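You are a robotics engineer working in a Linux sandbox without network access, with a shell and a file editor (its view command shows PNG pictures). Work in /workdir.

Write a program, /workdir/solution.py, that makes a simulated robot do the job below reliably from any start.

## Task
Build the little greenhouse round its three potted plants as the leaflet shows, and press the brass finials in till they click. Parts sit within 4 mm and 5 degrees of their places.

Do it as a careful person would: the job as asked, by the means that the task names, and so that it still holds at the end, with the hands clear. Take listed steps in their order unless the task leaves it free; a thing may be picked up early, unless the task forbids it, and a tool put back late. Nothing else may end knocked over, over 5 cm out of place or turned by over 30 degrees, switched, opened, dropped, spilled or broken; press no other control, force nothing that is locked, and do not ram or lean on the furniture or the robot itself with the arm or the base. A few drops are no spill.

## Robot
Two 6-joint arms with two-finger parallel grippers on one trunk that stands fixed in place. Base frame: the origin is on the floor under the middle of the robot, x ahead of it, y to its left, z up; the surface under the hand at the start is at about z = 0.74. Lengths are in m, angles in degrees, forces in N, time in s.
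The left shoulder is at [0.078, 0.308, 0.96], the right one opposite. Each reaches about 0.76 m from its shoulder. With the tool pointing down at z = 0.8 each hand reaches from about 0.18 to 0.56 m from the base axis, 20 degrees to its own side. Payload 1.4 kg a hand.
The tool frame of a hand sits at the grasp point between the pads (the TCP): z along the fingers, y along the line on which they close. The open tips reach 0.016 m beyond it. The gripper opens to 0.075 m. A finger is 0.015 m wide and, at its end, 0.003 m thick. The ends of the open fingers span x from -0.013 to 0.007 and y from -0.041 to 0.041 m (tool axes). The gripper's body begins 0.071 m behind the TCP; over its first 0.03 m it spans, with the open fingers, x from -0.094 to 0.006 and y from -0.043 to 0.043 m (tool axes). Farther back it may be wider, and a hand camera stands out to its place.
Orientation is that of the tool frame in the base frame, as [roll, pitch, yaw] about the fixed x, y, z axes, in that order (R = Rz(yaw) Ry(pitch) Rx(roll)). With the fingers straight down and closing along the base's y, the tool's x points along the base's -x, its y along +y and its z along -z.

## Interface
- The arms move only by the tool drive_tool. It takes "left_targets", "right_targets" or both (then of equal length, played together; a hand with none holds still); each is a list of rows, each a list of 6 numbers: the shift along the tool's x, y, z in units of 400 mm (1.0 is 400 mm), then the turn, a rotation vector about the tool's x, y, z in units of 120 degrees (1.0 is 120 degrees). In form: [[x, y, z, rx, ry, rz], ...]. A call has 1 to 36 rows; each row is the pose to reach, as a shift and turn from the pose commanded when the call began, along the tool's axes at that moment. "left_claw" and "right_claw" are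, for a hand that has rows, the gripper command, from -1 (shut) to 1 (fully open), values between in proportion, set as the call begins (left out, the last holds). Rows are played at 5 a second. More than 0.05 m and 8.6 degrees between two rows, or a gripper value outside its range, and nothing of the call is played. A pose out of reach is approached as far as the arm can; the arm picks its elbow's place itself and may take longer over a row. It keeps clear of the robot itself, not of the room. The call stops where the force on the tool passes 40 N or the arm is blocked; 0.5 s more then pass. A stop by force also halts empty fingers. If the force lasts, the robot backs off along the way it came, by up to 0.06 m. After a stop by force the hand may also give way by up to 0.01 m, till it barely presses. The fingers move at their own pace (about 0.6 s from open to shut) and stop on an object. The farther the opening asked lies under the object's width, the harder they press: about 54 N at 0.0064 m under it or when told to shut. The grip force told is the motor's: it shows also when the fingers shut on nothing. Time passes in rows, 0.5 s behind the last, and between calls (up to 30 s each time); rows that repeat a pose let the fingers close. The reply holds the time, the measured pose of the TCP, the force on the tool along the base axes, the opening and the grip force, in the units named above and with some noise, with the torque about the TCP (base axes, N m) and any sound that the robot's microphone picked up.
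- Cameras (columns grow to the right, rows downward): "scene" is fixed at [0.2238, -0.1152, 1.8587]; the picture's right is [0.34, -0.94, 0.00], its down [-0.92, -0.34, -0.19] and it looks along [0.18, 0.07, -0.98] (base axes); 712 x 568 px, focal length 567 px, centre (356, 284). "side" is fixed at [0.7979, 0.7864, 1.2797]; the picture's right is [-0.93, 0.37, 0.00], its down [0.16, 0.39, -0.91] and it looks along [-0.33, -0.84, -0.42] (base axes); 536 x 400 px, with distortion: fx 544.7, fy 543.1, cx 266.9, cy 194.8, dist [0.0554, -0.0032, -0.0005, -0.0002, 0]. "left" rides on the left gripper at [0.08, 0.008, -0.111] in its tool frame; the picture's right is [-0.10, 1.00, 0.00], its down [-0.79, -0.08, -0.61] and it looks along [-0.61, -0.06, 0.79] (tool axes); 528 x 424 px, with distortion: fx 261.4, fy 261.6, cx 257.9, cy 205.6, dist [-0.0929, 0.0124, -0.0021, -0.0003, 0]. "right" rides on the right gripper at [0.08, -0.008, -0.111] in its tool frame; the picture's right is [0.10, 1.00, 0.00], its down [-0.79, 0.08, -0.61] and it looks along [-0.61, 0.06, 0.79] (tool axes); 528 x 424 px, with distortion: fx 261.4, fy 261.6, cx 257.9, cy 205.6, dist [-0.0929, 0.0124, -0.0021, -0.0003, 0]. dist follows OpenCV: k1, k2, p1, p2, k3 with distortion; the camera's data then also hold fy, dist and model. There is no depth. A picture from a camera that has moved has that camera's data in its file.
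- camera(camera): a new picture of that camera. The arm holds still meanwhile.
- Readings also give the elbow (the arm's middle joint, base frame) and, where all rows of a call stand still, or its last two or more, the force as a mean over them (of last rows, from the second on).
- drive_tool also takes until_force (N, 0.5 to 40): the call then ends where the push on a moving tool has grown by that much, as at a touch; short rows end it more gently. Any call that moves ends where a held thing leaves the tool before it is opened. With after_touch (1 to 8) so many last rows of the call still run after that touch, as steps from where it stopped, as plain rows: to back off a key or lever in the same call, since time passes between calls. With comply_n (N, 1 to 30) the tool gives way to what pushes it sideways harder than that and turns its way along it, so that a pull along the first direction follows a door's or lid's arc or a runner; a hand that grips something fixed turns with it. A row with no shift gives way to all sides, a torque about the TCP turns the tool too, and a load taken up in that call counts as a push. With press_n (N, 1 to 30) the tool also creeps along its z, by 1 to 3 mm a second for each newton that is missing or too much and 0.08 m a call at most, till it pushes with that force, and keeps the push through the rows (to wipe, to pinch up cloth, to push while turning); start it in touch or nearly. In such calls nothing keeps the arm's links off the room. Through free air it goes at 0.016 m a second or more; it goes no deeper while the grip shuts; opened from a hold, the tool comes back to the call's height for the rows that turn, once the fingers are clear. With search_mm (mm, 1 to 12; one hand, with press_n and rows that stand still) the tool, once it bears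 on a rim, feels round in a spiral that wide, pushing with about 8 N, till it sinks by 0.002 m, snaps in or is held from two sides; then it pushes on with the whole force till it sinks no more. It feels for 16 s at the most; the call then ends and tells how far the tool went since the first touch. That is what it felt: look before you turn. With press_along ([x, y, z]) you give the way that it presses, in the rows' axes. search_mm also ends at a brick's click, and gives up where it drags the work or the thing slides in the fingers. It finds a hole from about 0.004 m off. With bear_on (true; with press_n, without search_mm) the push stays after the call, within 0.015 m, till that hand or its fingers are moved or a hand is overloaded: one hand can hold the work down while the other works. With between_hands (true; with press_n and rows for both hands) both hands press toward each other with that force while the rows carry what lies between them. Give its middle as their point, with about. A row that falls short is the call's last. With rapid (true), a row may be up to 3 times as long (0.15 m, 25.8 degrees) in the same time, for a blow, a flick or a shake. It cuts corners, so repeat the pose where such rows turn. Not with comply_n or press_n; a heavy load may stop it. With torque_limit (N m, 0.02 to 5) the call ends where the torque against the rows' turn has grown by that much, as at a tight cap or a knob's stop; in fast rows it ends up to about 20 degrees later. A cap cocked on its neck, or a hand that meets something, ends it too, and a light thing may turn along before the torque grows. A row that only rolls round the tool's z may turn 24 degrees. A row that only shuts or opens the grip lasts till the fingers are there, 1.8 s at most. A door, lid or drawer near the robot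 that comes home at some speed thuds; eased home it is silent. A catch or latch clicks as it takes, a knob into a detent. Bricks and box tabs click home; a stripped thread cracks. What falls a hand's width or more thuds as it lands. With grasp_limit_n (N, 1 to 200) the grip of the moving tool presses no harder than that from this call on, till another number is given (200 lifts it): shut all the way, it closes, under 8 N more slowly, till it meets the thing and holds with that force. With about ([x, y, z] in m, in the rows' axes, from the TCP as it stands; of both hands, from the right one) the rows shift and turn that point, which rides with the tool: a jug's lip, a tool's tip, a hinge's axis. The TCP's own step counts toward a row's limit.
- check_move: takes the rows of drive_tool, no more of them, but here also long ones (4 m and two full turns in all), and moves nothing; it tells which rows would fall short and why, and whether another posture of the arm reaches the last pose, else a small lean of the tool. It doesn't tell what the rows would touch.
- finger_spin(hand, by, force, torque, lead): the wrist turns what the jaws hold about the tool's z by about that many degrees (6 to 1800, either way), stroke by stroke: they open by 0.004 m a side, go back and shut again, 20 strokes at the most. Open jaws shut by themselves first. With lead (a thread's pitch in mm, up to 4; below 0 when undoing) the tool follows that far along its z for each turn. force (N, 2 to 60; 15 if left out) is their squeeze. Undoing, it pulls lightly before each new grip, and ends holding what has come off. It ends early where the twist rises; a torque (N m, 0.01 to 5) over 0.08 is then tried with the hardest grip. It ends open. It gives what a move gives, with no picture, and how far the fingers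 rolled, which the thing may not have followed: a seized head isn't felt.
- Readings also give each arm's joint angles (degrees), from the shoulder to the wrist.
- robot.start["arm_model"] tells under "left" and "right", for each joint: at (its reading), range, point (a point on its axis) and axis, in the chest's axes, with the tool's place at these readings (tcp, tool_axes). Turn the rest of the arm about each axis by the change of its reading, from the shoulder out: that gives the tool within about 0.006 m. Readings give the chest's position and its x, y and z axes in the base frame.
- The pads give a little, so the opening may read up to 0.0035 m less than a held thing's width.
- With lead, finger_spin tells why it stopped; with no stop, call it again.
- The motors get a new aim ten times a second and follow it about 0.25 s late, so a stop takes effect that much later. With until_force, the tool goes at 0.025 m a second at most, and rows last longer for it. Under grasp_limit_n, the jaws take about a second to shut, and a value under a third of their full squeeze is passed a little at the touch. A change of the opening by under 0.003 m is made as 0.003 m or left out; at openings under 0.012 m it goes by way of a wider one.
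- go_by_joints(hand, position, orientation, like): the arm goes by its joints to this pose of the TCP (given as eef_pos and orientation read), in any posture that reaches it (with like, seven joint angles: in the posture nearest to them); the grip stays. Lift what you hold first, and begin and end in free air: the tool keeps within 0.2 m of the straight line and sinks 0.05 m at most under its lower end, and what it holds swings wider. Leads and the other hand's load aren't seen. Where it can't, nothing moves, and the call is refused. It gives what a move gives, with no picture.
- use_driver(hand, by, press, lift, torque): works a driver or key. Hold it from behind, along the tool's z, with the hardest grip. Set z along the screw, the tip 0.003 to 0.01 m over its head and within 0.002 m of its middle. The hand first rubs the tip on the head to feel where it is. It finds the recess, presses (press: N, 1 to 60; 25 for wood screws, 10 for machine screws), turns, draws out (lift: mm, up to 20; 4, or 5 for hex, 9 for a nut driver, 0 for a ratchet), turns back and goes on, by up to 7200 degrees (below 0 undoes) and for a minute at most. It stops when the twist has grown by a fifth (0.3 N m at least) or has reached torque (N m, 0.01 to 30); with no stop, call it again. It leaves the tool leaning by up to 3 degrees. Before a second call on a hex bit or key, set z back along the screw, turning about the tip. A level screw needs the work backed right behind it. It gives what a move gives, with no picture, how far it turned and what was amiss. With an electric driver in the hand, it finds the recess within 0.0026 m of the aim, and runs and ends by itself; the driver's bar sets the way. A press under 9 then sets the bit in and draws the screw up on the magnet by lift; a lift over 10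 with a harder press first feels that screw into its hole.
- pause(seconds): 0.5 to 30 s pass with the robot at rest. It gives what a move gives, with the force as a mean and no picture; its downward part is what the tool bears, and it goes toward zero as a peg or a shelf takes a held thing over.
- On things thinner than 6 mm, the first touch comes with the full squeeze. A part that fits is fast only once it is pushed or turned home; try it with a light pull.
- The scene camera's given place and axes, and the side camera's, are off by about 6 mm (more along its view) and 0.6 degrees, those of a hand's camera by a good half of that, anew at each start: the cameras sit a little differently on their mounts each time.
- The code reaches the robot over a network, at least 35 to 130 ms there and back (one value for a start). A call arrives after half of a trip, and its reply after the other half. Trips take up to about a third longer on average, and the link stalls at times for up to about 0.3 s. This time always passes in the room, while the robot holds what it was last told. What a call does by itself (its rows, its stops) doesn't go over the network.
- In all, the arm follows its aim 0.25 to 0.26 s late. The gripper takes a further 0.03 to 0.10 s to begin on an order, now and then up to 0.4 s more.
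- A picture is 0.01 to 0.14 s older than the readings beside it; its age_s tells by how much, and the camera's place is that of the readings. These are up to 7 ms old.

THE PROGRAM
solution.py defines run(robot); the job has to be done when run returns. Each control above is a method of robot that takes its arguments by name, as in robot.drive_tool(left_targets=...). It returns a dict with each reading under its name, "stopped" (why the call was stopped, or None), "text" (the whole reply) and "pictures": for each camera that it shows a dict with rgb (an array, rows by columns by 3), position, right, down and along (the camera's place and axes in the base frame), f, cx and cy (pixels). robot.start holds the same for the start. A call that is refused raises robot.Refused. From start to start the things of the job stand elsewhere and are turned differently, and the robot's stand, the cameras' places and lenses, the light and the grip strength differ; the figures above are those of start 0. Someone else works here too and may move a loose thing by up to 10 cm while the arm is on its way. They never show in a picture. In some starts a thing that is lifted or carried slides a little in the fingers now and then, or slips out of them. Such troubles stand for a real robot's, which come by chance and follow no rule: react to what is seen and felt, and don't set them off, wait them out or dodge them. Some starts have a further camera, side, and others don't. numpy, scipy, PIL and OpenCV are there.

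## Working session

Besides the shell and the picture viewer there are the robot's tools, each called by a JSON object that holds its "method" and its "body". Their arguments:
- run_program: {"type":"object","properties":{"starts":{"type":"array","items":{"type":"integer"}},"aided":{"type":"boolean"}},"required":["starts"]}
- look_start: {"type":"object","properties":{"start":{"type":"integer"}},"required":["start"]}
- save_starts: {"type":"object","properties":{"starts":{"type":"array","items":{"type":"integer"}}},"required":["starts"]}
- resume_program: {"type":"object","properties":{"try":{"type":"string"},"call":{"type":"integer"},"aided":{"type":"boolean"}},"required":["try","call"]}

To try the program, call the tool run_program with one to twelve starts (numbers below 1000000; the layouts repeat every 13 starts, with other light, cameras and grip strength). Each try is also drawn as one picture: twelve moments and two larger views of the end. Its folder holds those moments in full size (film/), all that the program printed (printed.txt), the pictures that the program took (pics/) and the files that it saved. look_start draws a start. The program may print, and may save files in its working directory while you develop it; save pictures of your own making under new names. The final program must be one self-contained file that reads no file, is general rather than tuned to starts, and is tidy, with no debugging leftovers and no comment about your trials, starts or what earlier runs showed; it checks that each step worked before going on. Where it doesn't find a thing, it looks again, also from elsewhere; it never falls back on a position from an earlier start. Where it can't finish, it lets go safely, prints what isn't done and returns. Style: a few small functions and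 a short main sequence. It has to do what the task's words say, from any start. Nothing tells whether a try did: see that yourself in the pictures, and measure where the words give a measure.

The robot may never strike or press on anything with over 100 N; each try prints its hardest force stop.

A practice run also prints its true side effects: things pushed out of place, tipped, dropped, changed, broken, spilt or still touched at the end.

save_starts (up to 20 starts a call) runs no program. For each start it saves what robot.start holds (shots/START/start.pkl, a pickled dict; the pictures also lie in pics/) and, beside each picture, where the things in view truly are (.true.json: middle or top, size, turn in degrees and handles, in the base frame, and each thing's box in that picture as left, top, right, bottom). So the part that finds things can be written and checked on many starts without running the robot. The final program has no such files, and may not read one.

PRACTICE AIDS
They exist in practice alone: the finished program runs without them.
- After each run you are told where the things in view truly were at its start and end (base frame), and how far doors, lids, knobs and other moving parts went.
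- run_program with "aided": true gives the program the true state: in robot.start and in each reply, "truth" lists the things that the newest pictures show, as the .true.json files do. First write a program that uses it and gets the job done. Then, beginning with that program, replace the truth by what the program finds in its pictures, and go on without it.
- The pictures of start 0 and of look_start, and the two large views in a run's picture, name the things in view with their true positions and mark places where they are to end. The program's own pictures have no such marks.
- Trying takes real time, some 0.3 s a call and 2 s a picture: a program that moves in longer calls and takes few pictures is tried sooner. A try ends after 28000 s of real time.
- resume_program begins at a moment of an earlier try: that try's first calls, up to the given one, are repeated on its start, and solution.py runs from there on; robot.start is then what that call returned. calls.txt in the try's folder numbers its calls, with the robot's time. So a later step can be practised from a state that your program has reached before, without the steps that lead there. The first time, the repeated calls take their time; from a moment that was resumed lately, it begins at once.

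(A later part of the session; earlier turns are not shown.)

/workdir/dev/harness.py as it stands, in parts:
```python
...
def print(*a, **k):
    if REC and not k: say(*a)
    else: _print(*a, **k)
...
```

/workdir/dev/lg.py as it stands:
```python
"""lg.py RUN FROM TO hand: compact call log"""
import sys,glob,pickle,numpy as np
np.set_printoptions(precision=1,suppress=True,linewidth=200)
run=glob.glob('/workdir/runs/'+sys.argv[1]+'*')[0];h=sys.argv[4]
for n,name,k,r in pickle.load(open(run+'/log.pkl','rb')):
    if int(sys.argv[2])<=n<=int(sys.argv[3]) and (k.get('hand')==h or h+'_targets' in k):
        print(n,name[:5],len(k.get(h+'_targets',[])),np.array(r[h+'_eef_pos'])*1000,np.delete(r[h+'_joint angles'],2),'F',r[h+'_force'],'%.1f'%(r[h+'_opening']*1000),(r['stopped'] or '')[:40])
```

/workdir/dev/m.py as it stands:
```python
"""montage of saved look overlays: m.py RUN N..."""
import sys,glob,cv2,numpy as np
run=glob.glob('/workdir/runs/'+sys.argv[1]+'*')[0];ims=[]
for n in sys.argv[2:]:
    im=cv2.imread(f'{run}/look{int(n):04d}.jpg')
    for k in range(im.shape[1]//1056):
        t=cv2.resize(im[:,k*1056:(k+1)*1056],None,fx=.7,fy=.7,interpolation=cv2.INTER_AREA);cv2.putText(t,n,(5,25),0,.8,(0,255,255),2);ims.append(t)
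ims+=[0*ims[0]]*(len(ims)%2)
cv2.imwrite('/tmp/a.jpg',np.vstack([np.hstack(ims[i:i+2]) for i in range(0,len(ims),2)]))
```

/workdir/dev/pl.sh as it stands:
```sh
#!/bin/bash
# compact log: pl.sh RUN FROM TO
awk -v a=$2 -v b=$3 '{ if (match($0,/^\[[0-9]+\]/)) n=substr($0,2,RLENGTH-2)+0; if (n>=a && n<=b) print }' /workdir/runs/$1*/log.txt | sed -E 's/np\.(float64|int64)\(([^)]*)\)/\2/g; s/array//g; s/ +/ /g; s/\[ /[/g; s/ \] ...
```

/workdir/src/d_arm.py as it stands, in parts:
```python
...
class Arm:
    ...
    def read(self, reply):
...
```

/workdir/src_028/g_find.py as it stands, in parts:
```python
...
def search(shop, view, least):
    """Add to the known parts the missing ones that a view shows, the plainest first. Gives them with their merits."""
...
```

```bash
cd /workdir && dev/pl.sh 029_start13 1590 1965 | grep -v -E "search|peer|stock|blur" | cut -c1-150 | head -150
```

```text
[1590] look r [0.6 -1.4 0.1] l [-0.2 -1. 0.2] gable 0.59 [0 0.1 -0.6 -0.1 0 -0.1]
[1602] settle True 12 [-0.4 -0.1 -0.4] [0.1 0.6 -0.4] n 0.9 bend 49
[1603] dip 13.1 [0.2 -0.7 -7.2] F [-3.3 -2.3 1.2]
[1604] dip 7.6 [0.1 0 0] F [-3.6 -2.2 2.4]
[1605] dip 9.6 [0.2 0.2 -0.3] F [-5.1 -3.3 2.8]
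[1606] push 2.5 [0.7 0.5 -0.6 0.1 -0.2 0] F [1.5 1.2 7.7] op 5.3
[1608] push 5.0 [-0.7 -0.1 -1.6 -0.1 0.2 0] F [-0.1 0.1 9.] op 5.3
[1609] sink False 4 [[-2.6, 0.4, -5.1], [-2.6, 0.6, -4.1]] F [0.2 -0.4 5.]
[1612] look r [0.6 -0.3 0] l [-0.1 -1.3 0.2] gable 0.57 [0 0 -0.1 -0.1 -0.1 0]
[1622] settle True 10 [0 -0.1 0] [-0.2 0.2 -0.5] n 0.6 bend 48
[1623] dip 12.6 [-0.2 -0.4 -6.7] F [-1.8 -1.2 2.8]
[1624] dip 7.5 [0.1 0.1 -0.2] F [-3.7 -3.4 1.7]
[1625] dip 9.3 [0.4 0 0.1] F [-2.5 -0.7 3.]
[1626] push 2.5 [-0.2 -0.1 -0.6 0 0.1 0] F [1.2 0.1 7.8] op 5.3
[1628] push 5.0 [0.9 0.1 -1.8 0 -0.2 -0.1] F [-0.5 1. 9.6] op 5.3
[1629] sink False 4 [[-3.7, 0.5, -5.0], [-3.7, 0.8, -4.2]] F [-0.9 -1.5 4.4]
[1632] look r [1.3 -1.7 0] l [0 -0.8 0] gable 0.59 [0.1 0 -0.2 -0.2 -0.1 0]
[1635] settle True 3 [0.1 0.2 1.4] [0.5 0.4 -0.7] n 0.8 bend 48
[1636] dip 11.2 [-0.2 -0.1 -5.2] F [-2.6 -0.9 2.6]
[1637] dip 7.6 [0.4 -0.1 -0.2] F [-2.1 -0.9 3.]
[1638] dip 9.5 [0.2 0.2 -0.3] F [-4.3 -2.5 1.8]
[1639] push 2.5 [0.4 0.4 -0.6 0.1 -0.1 0] F [1.1 1.3 8.] op 5.3
[1641] push 5.0 [0.3 -0.2 -1.7 -0.1 0 0] F [-0.1 0.1 9.4] op 5.3
[1642] sink False 4 [[-2.8, -1.2, -4.8], [-2.8, -0.7, -3.8]] F [-1.7 -0.8 4.2]
[1645] look r [0.1 0 0] l [0.1 -0.6 0] gable 0.61 [0.1 0 -0.1 -0.1 -0.1 0]
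[1646] settle True 1 [-0.4 0 -1.6] [0.1 0.3 -0.2] n 0.5 bend 47
[1647] dip 14.2 [0.2 0.1 -8.3] F [-3.5 -1.9 0.9]
[1648] dip 7.4 [0.2 0.2 0.2] F [0.1 -0.7 2.2]
[1649] dip 9.6 [0.3 -0.1 -0.2] F [-1.7 -1.1 1.5]
[1650] push 2.5 [0.3 0.5 -0.9 0.1 0 0] F [1.6 2.3 9.2] op 5.3
[1652] push 5.0 [0 -0.2 -1.6 -0.1 0.1 0] F [-2.2 0 7.1] op 5.3
[1653] sink False 4 [[-2.1, -0.1, -4.9], [-2.1, 0.1, -4.1]] F [-2.8 -1.8 4.1]
[1656] look r [0.5 -0.5 0] l [0 -0.4 -0.1] gable 0.58 [0 0 0.1 -0.1 -0.1 -0.1]
[1658] A setback: the gable does not go in.
[1658] set_in_place ('right', 'opening', 5.3, 'tilt', 34.0, 'drop', 0.0)
[1664] look r [0.8 -0.9 0.4] l [0.9 -1.4 0.1] gable 0.70 [0.1 -0.5 0.6 -0.5 -0.3 0]
[1666] settle True 2 [0.4 0.3 2.4] [0.4 -0.5 -0.3] n 0.8 bend 43
[1668] look r [0.7 -0.7 -0.7] l [-0.1 -0.3 -0.4] gable 0.72 [0.1 -0.3 -0.3 0 0 0]
[1679] settle True 11 [0.1 0 -1.4] [0.1 -0.4 0.5] n 0.8 bend 43
[1680] dip 13.6 [-0.2 -0.2 -7.7] F [-4.9 -2.4 1.4]
[1681] dip 7.8 [0.1 0.2 0] F [-1.7 -1.1 1.5]
[1682] dip 9.8 [0.4 0.2 -0.1] F [-0.4 -0.3 1.6]
[1683] push 2.5 [0.7 0.7 -0.7 0.2 -0.1 0] F [1.4 0 6.6] op 5.3
[1685] push 5.0 [-0.4 -0.2 -1.5 -0.1 0.2 0] F [-1.8 0.7 7.9] op 5.3
[1686] sink False 4 [[-1.8, -0.5, -4.8], [-1.8, -1.0, -4.8]] F [-3.8 -2.6 2.]
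[1689] look r [0.8 -0.5 0.3] l [0.9 -0.2 0.2] gable 0.71 [-0.1 -0.6 0.1 -0.3 0 0.3]
[1691] settle True 2 [0.2 -0.1 1.9] [-0.3 0.1 0.7] n 0.9 bend 45
[1693] look r [0 0.3 -0.3] l [0.1 -0.1 -0.2] gable 0.70 [0 -0.2 -0.2 0 0 0.1]
[1702] settle True 9 [0 0 1.9] [0.3 0.3 0.1] n 0.7 bend 45
[1703] dip 10.7 [-0.2 -0.2 -4.9] F [-2.7 -2.3 2.2]
[1704] dip 7.5 [0.1 0.2 -0.2] F [-3.7 -2.1 2.2]
[1705] dip 9.3 [0.9 0.3 -0.1] F [-2.1 -1.7 2.2]
[1706] push 2.5 [-0.1 -0.1 -0.7 0 0 0] F [-2.9 -1.3 4.2] op 5.3
[1708] push 5.0 [1.3 0.4 -1.6 0 -0.3 0] F [-3.2 -0.4 9.2] op 5.3
[1709] sink False 4 [[-3.8, -0.3, -5.1], [-3.8, -0.7, -4.0]] F [-1.2 -0.3 4.9]
[1712] look r [1.2 -1.4 0.5] l [0.6 -0.2 0.1] gable 0.71 [0.1 -0.3 0 -0.1 0 0]
[1714] settle True 2 [-0.1 0 -1.6] [-0.5 0.1 0.5] n 0.6 bend 44
[1715] dip 14.1 [0.1 -0.1 -7.7] F [-4.5 -3. 1.]
[1716] dip 8.0 [0.1 0.1 -0.1] F [-3.3 -1.4 2.]
[1717] dip 9.9 [1.1 0.4 -0.2] F [-1.2 -1.4 3.3]
[1718] push 2.5 [-0.2 -0.1 -0.6 0 0.1 0] F [0.6 0.7 6.2] op 5.3
[1720] push 5.0 [1.5 0.3 -0.9 0 -0.4 -0.1] F [0.5 1.7 10.7] op 5.3
[1721] sink False 4 [[-5.2, 0.2, -6.2], [-5.3, -0.5, -5.3]] F [-0.5 -0.8 4.8]
[1724] look r [0.9 -1.4 -0.1] l [0.5 0 0] gable 0.72 [0.1 -0.2 0 -0.1 -0.1 0]
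[1726] settle True 2 [0 0.3 0.5] [-0.2 0.2 0.1] n 0.7 bend 44
[1727] dip 12.0 [0 -0.3 -6.2] F [-6.9 -2.6 0.9]
[1728] dip 7.4 [0.2 0.2 -0.1] F [-2.6 -1.2 1.9]
[1729] dip 9.3 [0.8 0.6 0.1] F [-1.7 -0.8 3.]
[1730] push 2.5 [1.1 0.6 -0.5 0.1 -0.3 0] F [-1.1 -1.1 5.8] op 5.3
[1732] push 5.0 [-0.5 0 -1.5 0 0.2 0] F [-1. -0.5 6.8] op 5.3
[1733] sink False 4 [[-3.4, -1.3, -5.3], [-3.4, -1.5, -4.5]] F [-1.4 0.1 4.3]
[1736] look r [0.1 0 0.1] l [0.5 -0.1 0.1] gable 0.63 [0 -0.3 0 -0.2 -0.1 0.2]
[1743] settle True 7 [0.1 0.1 -1.] [0.1 0.1 0.1] n 0.6 bend 43
[1744] dip 13.5 [-0.1 -0.1 -7.2] F [-3.8 -2.3 2.]
[1745] dip 7.9 [0.2 0.1 -0.1] F [-2.8 -2.8 1.7]
[1746] dip 9.8 [0.4 0.3 -0.2] F [-2.6 -0.4 2.]
[1747] push 2.5 [0 0 -0.7 0 0 0] F [-1.4 -1.4 6.2] op 5.3
[1749] push 5.0 [0.1 0.6 -1.3 0.1 0.1 0] F [-1.3 -0.1 7.4] op 5.3
[1750] sink False 4 [[-0.8, -0.8, -5.4], [-0.8, -1.0, -4.9]] F [0.1 0.8 5.2]
[1753] look r [0.7 -0.8 0.2] l [0.5 -0.1 -0.1] gable 0.68 [0.1 0.1 0.2 -0.1 -0.1 -0.1]
[1755] A setback: the gable does not go in.
[1755] set_in_place ('right', 'opening', 5.3, 'tilt', 32.0, 'drop', 0.0)
[1761] look r [0.7 -0.8 -0.3] l [0.8 -1.6 3.6] gable 0.74 [0.2 -0.3 -0.1 2.1 -0.3 -0.1]
[1768] settle True 7 [-0.1 0.1 -1.3] [0.6 -0.8 0.2] n 0.8 bend 44
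[1770] look r [1.2 -1.2 0.7] l [-0.2 -0.4 0.1] gable 0.72 [0 -0.3 0 -0.3 0 -0.1]
[1775] settle True 5 [-0.3 -0.2 -1.6] [0.6 -0.6 -0.2] n 0.7 bend 44
[1776] dip 13.9 [0 -0.1 -7.8] F [-3.8 -2.5 2.3]
[1777] dip 8.1 [0.9 0.4 -0.6] F [-5.5 -4.1 2.2]
[1778] dip 9.5 [0.3 0.2 -0.1] F [-6. -3.9 2.7]
[1779] push 2.5 [-0.1 -0.4 -0.8 -0.1 0.1 0] F [-0.4 -0.9 6.1] op 5.3
[1781] push 5.0 [-0.4 0.4 -1.8 0.1 0.2 0] F [-2.9 -1.5 9.] op 5.3
[1782] sink False 4 [[-2.6, -0.4, -4.6], [-2.6, -0.4, -4.8]] F [-3.2 -2.4 4.2]
[1785] look r [0.5 -0.7 -0.5] l [-0.3 -0.9 0.4] gable 0.68 [-0.1 -0.4 0 -0.6 0.1 0.2]
[1791] settle True 6 [0 -0.4 -1.3] [-0.3 0.9 -0.1] n 1.0 bend 48
[1792] dip 14.2 [-0.2 0 -8.5] F [-3.6 -2. 1.6]
[1793] dip 7.2 [1.1 0.5 -0.6] F [-5.3 -3.5 2.5]
[1794] dip 8.7 [0.2 -0.1 -0.1] F [-4.3 -2.3 2.8]
[1795] push 2.5 [-0.1 0 -0.5 0 0.1 0] F [0.9 0.8 7.6] op 5.3
[1797] push 5.0 [-4.8 0.2 -10 -0.3 1.8 0.6] F [-0.7 0.6 7.8] op 5.3
[1798] sink True 4 [[4.7, -0.9, 6.1], [4.7, -0.4, 5.5]] F [-2.7 -2.2 4.6]
[1798] sink True 0 [[4.7, -0.9, 1.1], [4.7, -0.4, 0.5]] F [-2.7 -2.2 4.6]
[1800] look r [0.8 0.5 1.4] l [-0.3 -1. 0.3] gable 0.61 [0.2 -0.9 -0.1 -1.3 0 0.1]
[1804] look r [0.6 -1.3 -1.1] l [0.2 0 0] gable 0.57 [0.3 2.3 0.7 -0.5 -0.2 0.1]
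[1809] take ('gable', 'left', 'at', ([-2.7, 65.8, 123.7]), 'tilt', 46.0, 'skew', 0, ([0 , 4.9, 36.9]))
[1812] look l [0.3 -7.2 5.8] gable 0.05 [0 0 0 0 0 0]
[1813] look l [0.9 -0.1 -0.8] gable 0.16 [0 0 0 0 0 0]
[1813] A setback: the gable is not where it was seen.
[1818] look r [3.9 -2.5 0.8] BASE [-1.2 -0.1 -0.3]
[1822] DONE gable [-0.7 -0.5 0.1 0 -0.1 -0.1]
[1822] === 14 ridge t=2740 real=2182
[1823] take ('ridge', 'right', 'at', ([-114. , -360.9, 0.2]), 'tilt', 53.0, 'skew', 0, ([0 , 7.1, 16.5]))
[1826] look r [-0.5 0.3 -0.8] ridge 0.98 [1. 0.9 0.4 0 0 0.4]
[1828] look r [-0.4 -0.2 -0.5] ridge 0.82 [0.1 0.5 -0.2 0.1 -0.6 -0.2]
[1830] look r [1.8 0.2 -0.7] ridge 0.74 [0 0 0.4 0.2 -0.3 0.1]
[1831] settle True 0 [1.2 0.3 0.5] [-0.1 -0.1 0.1] n 0.9 bend 123
[1833] set_in_place ('right', 'opening', 11.0, 'tilt', 53.0, 'drop', 0.0)
[1839] look r [0.5 -2.4 -0.4] l [1.2 -0.8 -0.6] ridge 0.66 [0.9 -2.2 2.1 0.3 -0.4 0.5]
[1852] settle True 13 [-0.1 -0.1 -2.2] [0.3 -0.2 -0.3] n 0.7 bend 31
[1854] look r [0.6 -1.7 0.9] l [0.2 -0.3 -0.1] ridge 0.60 [-0.3 0 -0.2 0.1 -0.1 -0.3]
[1860] settle True 6 [0.1 -0.4 -0.3] [0.4 -0.2 0] n 0.8 bend 31
[1861] dip 12.6 [-0.3 0 -12.] F [-3.3 -1.4 -0.5]
[1863] sink True 2 [[-0.0, -0.8, -1.2], [0.4, -0.8, -0.2]] F [2.4 -0.3 6.1]
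[1866] look r [0.1 0 1.2] l [-0.4 -0.4 -0.6] ridge 0.52 [-0.1 0.5 0.1 0.2 -0.3 0]
[1870] look r [0 -0.4 0.1] l [0.7 0.4 0] ridge 0.68 [0.1 0.5 0.3 -0.1 0 0.2]
[1870] DONE ridge [-2.3 0.2 0.8 -0.2 0 0.5]
[1870] === 15 finial t=2797 real=2228
[1875] take ('finial', 'right', 'at', ([-183.6, 262.2, 5.5]), 'tilt', 38.0, 'skew', 0, ([-9.5, 0 , 26.3]))
[1878] look r [5.8 0.3 -0.6] finial 0.70 [0 3.7 -1.4 1.8 0 0]
[1880] look r [0.7 0.9 0.2] finial 0.65 [0 0.2 -0.1 0.2 0 0]
[1882] look r [0.8 0.1 0.2] finial 0.65 [0 0.7 -1. -0.5 0 0]
[1890] settle True 7 [-0.7 -1.4 -1.7] [-0.6 -0.4 -0.1] n 1.0 bend 77
[1892] set_in_place ('right', 'opening', 11.5, 'tilt', 52.0, 'drop', 0.0)
[1899] look r [1.1 -0.8 2.2] l [2.5 -2.1 -1.7] finial 0.47 [-2.5 -0.4 3.3 0.3 3. 0.1]
[1904] settle True 5 [0 0.1 1.4] [-0.9 0.1 -0.1] n 0.7 bend 67
[1906] look r [1.2 -0.9 0.4] l [0.1 -0.3 -0.5] finial 0.61 [3.5 0.3 -1.1 0.2 -9.9 0.1]
[1911] settle True 5 [-0.2 -0.3 1.3] [-0.4 0.3 0.2] n 1.0 bend 62
[1912] dip 10.7 [-0.8 0.6 -12.1] F [-3.5 0.9 1.2]
[1914] sink True 2 [[-1.3, 0.6, -0.6]] F [-0.7 0.6 2.8]
[1917] look r [1.5 -0.3 1.] l [0.6 -0.2 0] finial 0.77 [0.2 0.2 -0.1 -0.1 -0.2 0]
[1918] push 6.0 [-0.7 -0.7 -3.4 -0.4 0.5 -0.1] F [-0.6 -0.5 9.] op 11.5
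[1919] push 8.666666666666666 [-0.6 0.1 -1. 0.1 0.4 -0.1] F [0.4 0.1 11.4] op 11.5
[1920] push 11.333333333333332 [-0.8 -0.1 -1.4 0.1 0.5 -0.2] F [1.6 -0.3 13.8] op 11.5
[1921] push 14.0 [-10.5 -14. -48.4 -5.1 6.8 -1.6] F [2.8 -1.9 9.4] op 11.5
[1924] look r [1.6 -3.8 0.5] l [0.1 -0.1 -0.2] finial 0.55 [-1.5 0.2 -0.5 0.1 0.1 0]
[1926] push 6.0 [-10.7 -8.7 -38.4 -4.9 5.2 -0.7] F [-0.4 -1.1 3.1] op 11.5
[1927] push 10.666666666666668 [-8.7 -14. -33.1 -5.4 4.1 -0.7] F [0.4 -0.9 2.5] op 11.5
[1928] push 15.333333333333334 [-35.7 -26.6 -76.2 -12.1 10.7 0.3] F [0.3 -1.3 -0.1] op 11.5
[1929] push 20.0 [-8.7 -8. -23. -3.3 1.9 0.5] F [-0.8 0.7 18.5] op 11.5
[1932] look r [-0.8 1.7 -1.5] l [-0.2 -0.2 -0.4] finial 0.58 [-14.4 0 3.2 0.2 43.2 -0.4]
[1939] push 6.0 [3.1 -4.7 -27.6 -0.2 6. -3.6] F [0.3 -1.8 0.6] op 11.5
```

```bash
cd /workdir && cat > dev/z.py <<'EOF'
"""zoomed crops round the wanted part's feet: z.py RUN N... (raw + overlay)"""
exec(open('/workdir/dev/rp.py').read().split("if __name__=='__main__':\n    run=")[0])
EOF
cat dev/rp.py; python dev/m.py 029_start13 1693 1917
```

```text
"""replay looks: rp.py RUNDIR N..."""
exec(open('/workdir/dev/off.py').read()); exec(open('/workdir/dev/harness.py').read())
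def replay(run,n,prep=None):
    blob,hands,w,pics=pickle.load(open(f'{run}/look{n:04d}.pkl','rb'))
    shop=Shop(Fake(1));restore(shop,blob);views=[]
    def view(arm):
        p=dict(pics[hands.index(arm.hand)]);p['rgb']=cv2.imdecode(p['rgb'],1);v=View(p,arm.eye);v.raw=p['rgb'];views.append(v);return v
    shop.view=view;part=shop.parts[w] if w is not None else None
    if prep: prep(shop,part)
    P=part.local if part else None;t=time.time()
    shop.look([shop.arms[HANDS.index(h)] for h in hands],part);t=time.time()-t
    if part: print(n,part.name,f'{part.shown:.2f}',[(round(support(L),2),int(sum(o.worth.sum() for o in L))) for L in [outlines([v],[part],shop.everything(),2.4) for v in views]],twist_of(inv(P)@part.local)*U,f'{t:.1f}s')
    return shop,views,part
if __name__=='__main__':
    run=glob.glob('/workdir/runs/'+sys.argv[1]+'*')[0];ims=[]
    for n in map(int,sys.argv[2:]):
        shop,views,part=replay(run,n)
        ims.append(np.hstack([overlay(v,[shop.mat,shop.base]+shop.parts,shop.everything())[:600] for v in views]))
    w=max(i.shape[1] for i in ims);cv2.imwrite('/tmp/a.jpg',np.vstack([np.pad(i,((0,0),(0,w-i.shape[1]),(0,0))) for i in ims[:2]]))
```

View /tmp/a.jpg

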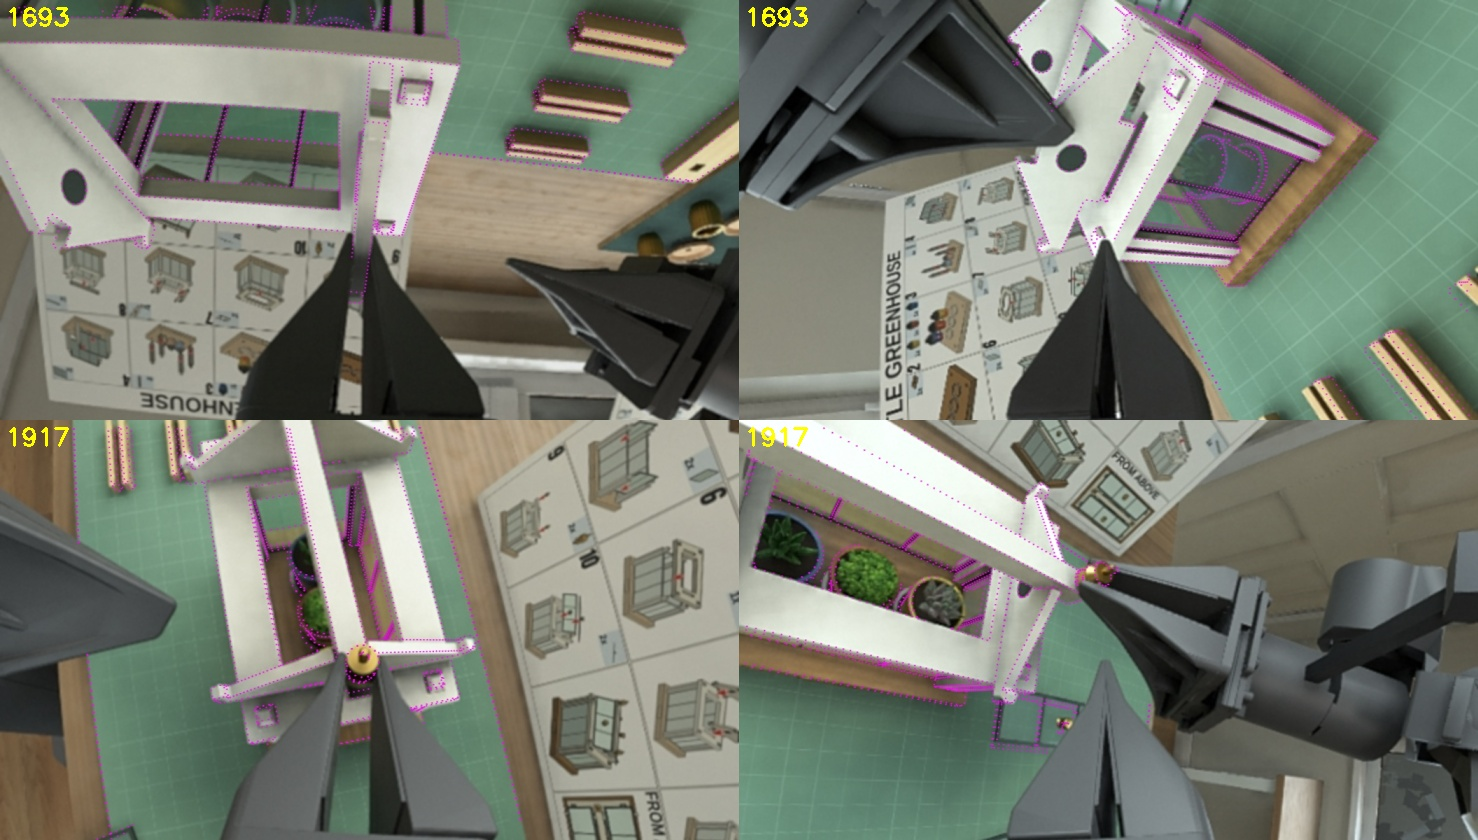

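```bash
cd /workdir && dev/pl.sh 029_start14 1090 1270 | grep -v -E "search|peer|stock|blur" | cut -c1-130 | tail -42; dev/pl.sh 029_start22 1280 1470 | grep -v -E "search|peer|stock|blur|look|settle" | cut -c1-130
```

```text
[1159] look l [0.2 0.2 0.2] finial 0.78 [0 0 0 -0.2 0 0]
[1174] settle False 14 [2.6 -1.9 -0.7] [-0.7 -0.5 0] n 3.4 bend 140
[1176] set_in_place ('left', 'opening', 11.4, 'tilt', 66.0, 'drop', 0.0)
[1182] look l [0 0.8 0.5] r [-1.2 0.6 0.9] finial 0.74 [-0.8 0.2 -3.3 0 2.8 0]
[1188] settle True 6 [-0.3 0 -1.9] [0.2 0 -0.2] n 0.6 bend 102
[1190] look l [-0.9 -0.6 -0.2] r [-0.1 0 0] finial 0.74 [0.1 0 0 0.1 0.3 0]
[1195] settle True 5 [0 0.1 2.2] [0.1 -1.1 -0.4] n 0.9 bend 102
[1196] dip 9.9 [1.2 -0.8 -5.4] F [-2.3 0.9 1.5]
[1197] dip 6.5 [1. -1.7 -0.3] F [-3.2 0.5 2.6]
[1198] dip 8.3 [1.2 -2. -0.1] F [-3.2 0.6 3.2]
[1199] push 2.5 [-0.7 0.3 -1.1 0.1 0.4 0.1] F [-1.1 0.3 5.] op 11.4
[1201] push 5.0 [0 1.3 -1.8 0.2 0.4 0.3] F [-0.7 0.4 8.4] op 11.4
[1202] sink False 4 [[-2.9, 4.9, -4.1]] F [-0.1 1.6 3.7]
[1205] look l [-0.4 0.3 -0.3] r [-0.3 0.2 -0.1] finial 0.71 [0.2 0 0.1 0 0.3 0]
[1213] settle True 8 [-0.4 0 0.5] [-0.2 0.3 -0.5] n 1.0 bend 102
[1215] look l [-0.2 -0.2 0.5] r [-0.1 0.1 0] finial 0.72 [-0.3 0 -0.1 0 0.2 0]
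[1216] dip 11.9 [0 0.1 -12.5] F [-1.6 1.3 1.9]
[1219] push 2.5 [-0.3 0.1 -1.2 0 0.2 0] F [-1.8 1.5 5.] op 11.4
[1221] push 5.0 [-0.5 0.8 -1.9 0.1 0.3 0.1] F [-0.6 1.3 7.] op 11.4
[1222] sink False 6 [[-0.5, 2.1, -1.4]] F [-0.3 0.2 3.2]
[1225] look l [0.4 0.9 0.5] r [-0.2 -0.1 0] finial 0.68 [0.3 0 -0.1 -0.1 -0.1 0]
[1226] push 6.0 [0.1 1. -2. 0.2 0.3 0.2] F [-0.9 0.3 8.7] op 11.4
[1227] push 8.666666666666666 [-0.1 0.6 -1.6 0.1 0.3 0.1] F [0.1 0.9 10.8] op 11.4
[1228] push 11.333333333333332 [-0.7 0.6 -2.2 0.2 0.4 0.2] F [-0.3 0.7 14.1] op 11.4
[1229] REPLY drive_tool None snap
[1229] push 14.0 [0 1. -1.8 -0.1 0.2 0.1] F [-1.3 1.8 17.9] op 11.4
[1235] look l [-1.1 -1.2 -0.2] r [-0.2 0.4 0.1] finial 0.75 [-1.2 0.6 -0.4 -0.3 -0.9 0]
[1235] DONE finial [1.4 0.7 -0.1 -1. 0.2 15.]
[1235] === 17 roof t=1773 real=1388
[1240] take ('roof', 'right', 'at', ([-65.1, -225.4, 0.4]), 'tilt', 52.0, 'skew', 0, ([-5.6, -5.6, 20.1]))
[1243] look r [-0.3 -0.3 0] roof 0.72 [0.1 -0.1 0.1 0 -0.1 -0.1]
[1245] look r [-0.1 -0.4 0.1] roof 0.75 [0.1 0 0 0 0 0]
[1247] look r [0.7 -0.5 0.4] roof 0.65 [0 0 0 0 0.1 0]
[1248] settle True 0 [0 -0.2 0.4] [0.1 0.1 0] n 0.3 bend 138
[1250] set_in_place ('right', 'opening', 11.4, 'tilt', 36.0, 'drop', 0.0)
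[1256] look r [-0.4 -0.9 -0.1] l [0.8 1. 0.3] roof 0.71 [-0.2 0 -0.3 0.1 0.2 0.1]
[1263] settle True 7 [0.3 0 0.2] [0.6 -0.9 -0.3] n 0.9 bend 36
[1265] look r [-0.5 0.3 -0.6] l [0 0.1 0.2] roof 0.73 [0 0 0 0 0 0]
[1266] settle True 1 [0.6 0.1 1.] [0.7 -0.9 -0.2] n 0.9 bend 36
[1267] dip 11.4 [-0.1 -0.3 -7.2] F [-3.3 -0.7 0.2]
[1268] dip 7.0 [0 0 -0.9] F [-0.2 0.8 1.5]
[1269] dip 8.2 [-0.4 0 -4.1] F [-5.3 -2.1 0.3]
[1280] take ('finial', 'left', 'at', ([-187.2, 248.1, 6.3]), 'tilt', 22.0, 'skew', 0, ([-11.1, 0 , 23.6]))
[1304] set_in_place ('left', 'opening', 11.5, 'tilt', 69.0, 'drop', 0.0)
[1330] dip 10.5 [0.4 0.1 -12.2] F [-0.7 4.1 2.7]
[1332] sink True 2 [[-2.8, 2.2, -0.7]] F [-0.4 0.6 4.7]
[1340] push 2.5 [0.3 -0.6 -1.6 0.6 -1.3 0] F [-0.7 1. 6.3] op 11.5
[1342] push 5.0 [0.8 -0.4 -3.5 0.5 -0.8 0] F [-1.1 -1.5 8.4] op 11.5
[1343] sink False 8 [[-4.0, 1.2, -1.2]] F [-0.2 4.2 3.1]
[1349] push 2.5 [0.9 0.1 -2. 0.9 -1.2 0.1] F [-1.6 4.4 6.6] op 11.5
[1351] push 5.0 [0.6 -0.7 -3.6 1.2 -0.7 0] F [-2.1 3.7 8.8] op 11.5
[1352] sink False 6 [[-4.8, 2.3, -1.7]] F [-1.4 5.2 3.8]
[1357] A setback: the finial does not go in.
[1357] set_in_place ('left', 'opening', 11.5, 'tilt', 69.0, 'drop', 0.0)
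[1370] dip 9.6 [0.2 0.2 -11.1] F [-0.9 3.6 1.5]
[1372] sink True 2 [[-0.1, 0.9, -1.0]] F [-0.1 5.6 3.2]
[1376] push 6.0 [0.3 0.2 -4. 0.4 -0.1 0.1] F [-1. 0.1 9.1] op 11.5
[1377] push 8.666666666666666 [0.1 0 -1.6 0.7 -0.5 0] F [-0.9 -0.7 12.6] op 11.5
[1378] push 11.333333333333332 [0 -0.1 -1.2 0.3 -0.3 0] F [-0.6 -0.8 15.5] op 11.5
[1379] push 14.0 [-0.6 -2.6 -3. 1. -1.1 -0.4] F [-1.2 1.6 17.9] op 11.5
[1384] push 6.0 [0.7 0.3 -6.3 0.7 -0.2 0] F [-0.3 0.6 9.2] op 11.5
[1385] REPLY drive_tool None snap
[1385] push 10.666666666666668 [0.3 -0.8 -2. 0 -0.2 -0.1] F [-0.5 -1.8 14.4] op 11.5
[1391] DONE finial [0.4 0.3 0.9 -0.4 -0.1 15.]
[1391] === 16 finial t=1973 real=1661
[1397] take ('finial', 'left', 'at', ([-181.1, 181.8, 6.2]), 'tilt', 0.0, 'skew', 0, ([-12., 0., 19.]))
[1403] take ('finial', 'left', 'at', ([-207. , 159.2, 6.4]), 'tilt', 30.0, 'skew', 0, ([-10.4, 0 , 25.]))
[1429] set_in_place ('left', 'opening', 11.5, 'tilt', 57.0, 'drop', 0.0)
[1444] dip 12.4 [0.9 -2.5 -13.3] F [-2.3 1.4 4.]
[1447] push 2.5 [0.5 -2. -1.2 -0.6 0.2 -0.3] F [-1.4 1.1 8.9] op 11.5
[1449] REPLY drive_tool None snap
[1449] push 5.0 [-0.4 -1.5 -3.2 -0.3 0.6 -0.3] F [-1.4 1.3 11.5] op 11.5
[1450] sink True 6 [[-0.1, 9.6, -0.8]] F [-1.2 1.5 5.8]
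[1457] DONE finial [-0.5 -0.5 0.8 -0.1 -0.3 15.]
[1457] === 17 roof t=2067 real=1732
[1462] take ('roof', 'right', 'at', ([-65.8, -225.2, 0.7]), 'tilt', 45.0, 'skew', 0, ([-5. , -5. , 21.1]))
```

```bash
cd /workdir && cat > dev/st.py <<'EOF'
"""settle statistics: st.py RUNGLOB..."""
import sys,glob,re,numpy as np
for g in sys.argv[1:]:
    R=[]
    for f in glob.glob(f'/workdir/runs/{g}*/log.txt'):
        ctx=''
        for l in open(f):
            if re.search(r'\] (take|hand_over|set_in_place)',l): ctx=l.split()[1]
            m=re.search(r'settle (\w+) (\d+) .* bend (-?\d+)',l)
            if m and ctx=='set_in_place' and int(m[2]): R.append((m[1]=='True',int(m[2]),int(m[3])))
    R=np.array(R)
    print(g,' | '.join('%d-%d: n%d ok%.2f tries%.1f'%(a,b,len(r),r[:,0].mean(),r[:,1].mean()) for a,b in((0,25),(25,40),(40,60),(60,90),(90,180)) for r in [R[(R[:,2]>=a)&(R[:,2]<b)]] if len(r)))
EOF
python dev/st.py 02[2-6] 029; python dev/lg.py 029_start15 388 392 left;  python dev/lg.py 029_start13 1591 1602 right
```

```text
02[2-6] 0-25: n5 ok1.00 tries4.8 | 25-40: n23 ok0.96 tries4.6 | 40-60: n25 ok1.00 tries3.3 | 60-90: n6 ok1.00 tries3.3 | 90-180: n4 ok1.00 tries2.2
029 0-25: n22 ok0.64 tries8.9 | 25-40: n72 ok0.79 tries6.9 | 40-60: n77 ok0.94 tries5.6 | 60-90: n14 ok1.00 tries4.0 | 90-180: n14 ok1.00 tries4.3
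388 drive 28 [  78.1  123.5 1452. ] [-20.6 -26.1  32.5  82.8  17.9  94.7] F [1.3, -2.9, -2.3] 21.2 
389 drive 28 [ 131.8  145.7 1455.1] [ -3.2 -21.5  34.8  79.6  37.9  95.6] F [0.2, 0.4, -3.4] 21.2 
390 go_by 0 [ 131.3  144.7 1454.3] [ -3.2 -21.4  35.   79.6  37.   95.4] F [0.8, -0.3, -1.1] 21.2 
392 drive 26 [ 224.8  552.1 1053.4] [-55.6   2.1  85.1  75.4  91.4  -2.9] F [0.5, -0.1, 1.0] 21.2 
1591 go_by 0 [533.2 -40.3 941.6] [ 32.   40.6  62.3  44.4 107.   24.9] F [1.9, 1.8, 0.6] 5.3 
1592 go_by 0 [534.  -41.5 941.4] [ 31.9  40.6  62.3  44.5 107.   25.2] F [0.7, 0.9, 0.5] 5.3 
1593 go_by 0 [534.2 -41.4 941.5] [ 31.8  40.6  62.3  44.5 107.   25.7] F [1.2, 0.9, 0.0] 5.3 
1594 go_by 0 [534.3 -41.8 941.6] [ 31.8  40.6  62.3  44.4 107.   25.6] F [2.9, 1.7, -0.1] 5.3 
1595 go_by 0 [534.1 -41.5 941.5] [ 31.9  40.6  62.3  44.5 107.1  25.6] F [1.9, -0.3, 0.8] 5.3 
1596 go_by 0 [535.  -43.3 940.4] [ 31.6  40.7  62.4  44.4 106.8  25.6] F [-0.2, -0.6, 1.7] 5.3 
1597 go_by 0 [533.7 -40.9 940.1] [ 31.9  40.7  62.4  44.4 106.8  25.6] F [-2.4, -2.4, 0.1] 5.3 
1598 go_by 0 [533.8 -39.6 939.5] [ 32.   40.9  62.3  44.2 106.8  25. ] F [0.5, -0.5, 0.5] 5.3 
1599 go_by 0 [534.5 -40.2 939.5] [ 31.9  40.9  62.3  44.1 106.9  24.5] F [-1.1, -0.8, 0.7] 5.3 
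1600 go_by 0 [534.7 -41.2 939.6] [ 31.9  40.9  62.3  44.1 106.8  24.4] F [3.2, 1.3, 0.2] 5.3 
1601 go_by 0 [534.7 -41.3 939.5] [ 31.9  40.9  62.4  44.1 106.8  24.5] F [2.3, 1.9, 0.6] 5.3 
1602 go_by 0 [534.  -39.8 939.9] [ 32.2  40.9  62.3  44.2 107.5  24.5] F [0.1, 0.0, 0.4] 5.3 
```

```bash
cd /workdir && dev/pl.sh 029_start22 560 1065 | grep -v -E "search|peer|stock|blur|settle True" | cut -c1-125 | awk 'NR<=75'
```

```text
[562] sink True 4 [[-1.6, 1.4, 1.8], [-1.6, 1.6, 2.1]] F [0 1.3 0.9]
[565] look l [-0.2 0 -0.1] r [0 0.1 -0.1] narrow 0.81 [0 -0.7 0.1 -0.2 0 0.1]
[570] sink True 5 [[0.1, 0.7, 0.3], [0.1, 0.5, 0.5]] F [-0.2 -1.1 3.8]
[573] look l [-1. -0.4 -0.8] r [0 0 -0.1] narrow 0.60 [0.1 -0.1 0.7 0.1 -0.2 0]
[577] look l [-1.1 -0.2 -0.2] r [0 0 0] narrow 0.57 [-1.9 0.7 0.4 -0.4 -0.6 0]
[582] take ('narrow', 'right', 'at', ([-0.7, -82.1, 22.]), 'tilt', 15.0, 'skew', 0, ([0 , 14.1, 95.7]))
[585] look r [-0.1 1.6 1.9] narrow 0.72 [8.6 0.1 -0.1 0.1 0 6.9]
[588] take ('narrow', 'right', 'at', ([-0.8, -73.5, 22.]), 'tilt', 15.0, 'skew', 0, ([0 , 14.1, 95.7]))
[591] look r [0 1.3 1.5] narrow 0.76 [-2. 0.5 0 0 0 3.1]
[593] look r [-1.1 0.5 -0.4] narrow 0.26 [0 0 0 0 0 0]
[593] A setback: the narrow no longer shows.
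[596] take ('narrow', 'left', 'at', ([-1. , -75.6, 21.9]), 'tilt', 38.0, 'skew', 0, ([0 , 4.9, 94.3]))
[599] look l [-2. -2.1 -1.5] narrow 0.84 [0.3 -0.1 0 0 0.1 -0.4]
[601] look l [-0.3 0 -0.2] narrow 0.88 [2.2 -0.3 0 0 0 -3.8]
[603] look l [-0.8 0.2 -1.1] narrow 0.69 [0.1 -1.3 0 0 0 0.2]
[605] look l [-0.6 0.2 -0.5] narrow 0.77 [0 -0.2 0 0 0 0.1]
[610] set_in_place ('left', 'opening', 2.2, 'tilt', 38.0, 'drop', 0.0)
[617] look l [-1.1 -0.4 -0.2] r [0.6 -0.8 0.5] narrow 0.81 [0.3 3.4 0.7 -0.8 -0.2 0.1]
[621] look l [-0.4 -0.4 -0.2] r [0 0.1 -0.2] narrow 0.76 [0 -0.5 0 0 0 0.1]
[624] dip 13.4 [-0.3 0.6 -17.1] F [-1.6 1. -0.1]
[633] dip 13.2 [1.2 -0.9 -8.2] F [-1.4 2.2 2.1]
[634] dip 7.3 [0.1 -0.1 -0.3] F [-3.3 4.3 1.]
[635] dip 9.0 [1.4 -0.7 0.1] F [1.3 -0.9 3.2]
[636] push 2.0 [0.3 0 -0.4 0 -0.1 0] F [0.8 0 5.9] op 2.0
[638] push 4.0 [0.6 0.1 -1.1 0 -0.1 0.2] F [0.5 -0.9 7.4] op 2.0
[639] sink False 4 [[-5.7, 2.8, -4.6], [-5.7, 3.2, -4.3]] F [-3.2 3. 1.8]
[642] look l [0.1 0.3 -0.7] r [0 0.2 0.2] narrow 0.73 [0 0 -0.3 0 0 0]
[644] dip 12.1 [-0.1 -0.1 -7.3] F [-3.1 3.6 0.8]
[645] dip 6.5 [0 0 0] F [-2.2 2. 0.6]
[646] dip 8.5 [0.9 0.3 -0.5] F [-3.6 4.3 1.6]
[647] push 2.0 [0.4 0.3 -0.3 0.1 -0.1 0.1] F [-1.1 0.4 4.9] op 2.0
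[649] push 4.0 [0.8 0 -0.9 0 -0.1 0] F [-2. 2.5 5.] op 2.0
[650] sink False 4 [[-2.6, -0.5, -4.1], [-2.6, -0.6, -3.4]] F [-1.5 2. 3.1]
[653] look l [-0.7 -0.5 -0.6] r [0.1 -0.1 0] narrow 0.80 [0.1 0.2 0 0 0 0]
[658] look l [0.6 0.1 0.6] r [0 -0.1 0] narrow 0.78 [0 0.1 0 0 0 0]
[659] dip 11.2 [0 -0.1 -6.2] F [-0.6 2. 1.5]
[660] dip 6.6 [0.4 0.1 -0.2] F [-2.1 3.9 2.6]
[661] dip 8.4 [0.8 -0.2 -0.4] F [-2.2 2.4 1.1]
[662] push 2.0 [0.2 0.4 -0.3 0.1 0 0] F [0.4 0.4 4.] op 2.0
[664] push 4.0 [0.8 -0.2 -0.7 -0.1 -0.1 0.1] F [0 0.9 7.2] op 2.0
[665] sink False 4 [[-3.4, 1.7, -4.3], [-3.4, 1.8, -3.4]] F [0.2 0.9 3.8]
[668] look l [-0.4 -0.4 -0.4] r [0 0.2 0] narrow 0.77 [-0.5 0.2 0 0.1 0.4 0.2]
[678] look l [-0.3 0.2 0.2] r [0 0 -0.1] narrow 0.79 [0.3 -0.2 0.1 -0.1 -0.2 -0.1]
[682] dip 12.9 [0.2 -0.2 -8.1] F [-2.4 0.9 0.9]
[683] dip 6.7 [2.6 -1.3 -0.1] F [-4.5 5.5 0.7]
[684] dip 8.5 [0.5 0.1 -0.3] F [-4.6 5.5 0.1]
[685] push 2.0 [-0.4 -0.1 -0.4 0 0 0] F [-2.1 1.4 3.6] op 2.0
[687] push 4.0 [0.2 -0.2 -0.7 0 0 0] F [-1.1 0.6 6.3] op 2.0
[688] sink False 4 [[-5.0, -0.2, -4.3], [-5.0, 0.5, -3.8]] F [-0.9 0.2 4.9]
[691] look l [-0.3 -0.1 -0.8] r [0.1 0 0.1] narrow 0.77 [0.1 -0.3 -0.4 -0.1 -0.2 -0.1]
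[695] look l [0.2 -0.4 0.4] r [0 0.1 -0.1] narrow 0.70 [-0.1 -0.1 0.1 0 0 0]
[704] dip 13.2 [-0.5 0.9 -8.5] F [-2.7 2.9 0.3]
[705] dip 6.6 [0.2 -0.2 0] F [-4.5 4.5 0.6]
[706] dip 8.5 [1.3 -0.3 -0.3] F [-3.3 4.6 1.1]
[707] push 2.0 [0.1 0.1 -0.6 0.1 0 0] F [-3.7 4.7 2.2] op 2.0
[709] push 4.0 [0.4 0.2 -0.7 0.1 0 0.1] F [-0.2 -0.5 6.4] op 2.0
[710] sink False 4 [[-1.2, -1.7, -4.0], [-1.2, -1.0, -3.6]] F [0.5 -0.5 4.7]
[713] look l [-0.5 0 -0.8] r [0 0 0] narrow 0.73 [-0.5 0.6 0.6 0.3 0.5 0.3]
[715] A setback: the narrow does not go in.
[715] set_in_place ('left', 'opening', 2.0, 'tilt', 38.0, 'drop', 0.0)
[721] look l [-0.6 -0.2 0.1] r [-0.4 1.1 0.8] narrow 0.78 [0.5 -0.9 -1.7 0 -0.6 -0.4]
[729] look l [-0.4 -0.1 -0.5] r [0.1 0 0] narrow 0.77 [0 -0.1 -0.1 0 0 0]
[730] dip 13.9 [-0.2 0.2 -16.9] F [-1.6 1.9 -1.]
[733] dip 14.5 [0.6 0 -9.9] F [-1.2 1.3 0.3]
[734] dip 6.9 [0.7 -0.9 0] F [-1.5 1.4 3.2]
[735] dip 8.7 [0.3 0.2 -0.2] F [-2.7 1.9 1.6]
[736] push 2.0 [1. 1.1 -0.7 0.3 -0.3 0.2] F [0.5 -0.9 5.8] op 2.0
[738] push 4.0 [0.7 0.6 -0.9 0.2 -0.1 0.1] F [-1.2 0.3 7.4] op 2.0
[739] sink False 4 [[-6.1, -2.2, -4.2], [-6.1, -1.2, -3.5]] F [-1.3 0.1 4.7]
[742] look l [-0.3 -0.5 -0.5] r [0.1 -0.1 0] narrow 0.76 [0 -0.2 -0.2 0.1 0 0]
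[748] look l [-0.2 0.5 -1.4] r [-0.1 0.1 -0.4] narrow 0.77 [-0.1 -0.5 0.7 0 0 0]
[749] dip 11.8 [0.2 -0.2 -8.1] F [-0.6 0.8 2.1]
[750] dip 5.3 [0.1 -0.1 -0.3] F [-3. 4.1 0.3]
[751] dip 7.0 [0.1 0.2 -0.1] F [-2.5 3.7 1.8]
[752] push 2.0 [0.7 1.1 -0.2 0.3 -0.2 0.2] F [-0.3 -0.1 5.9] op 2.0
```

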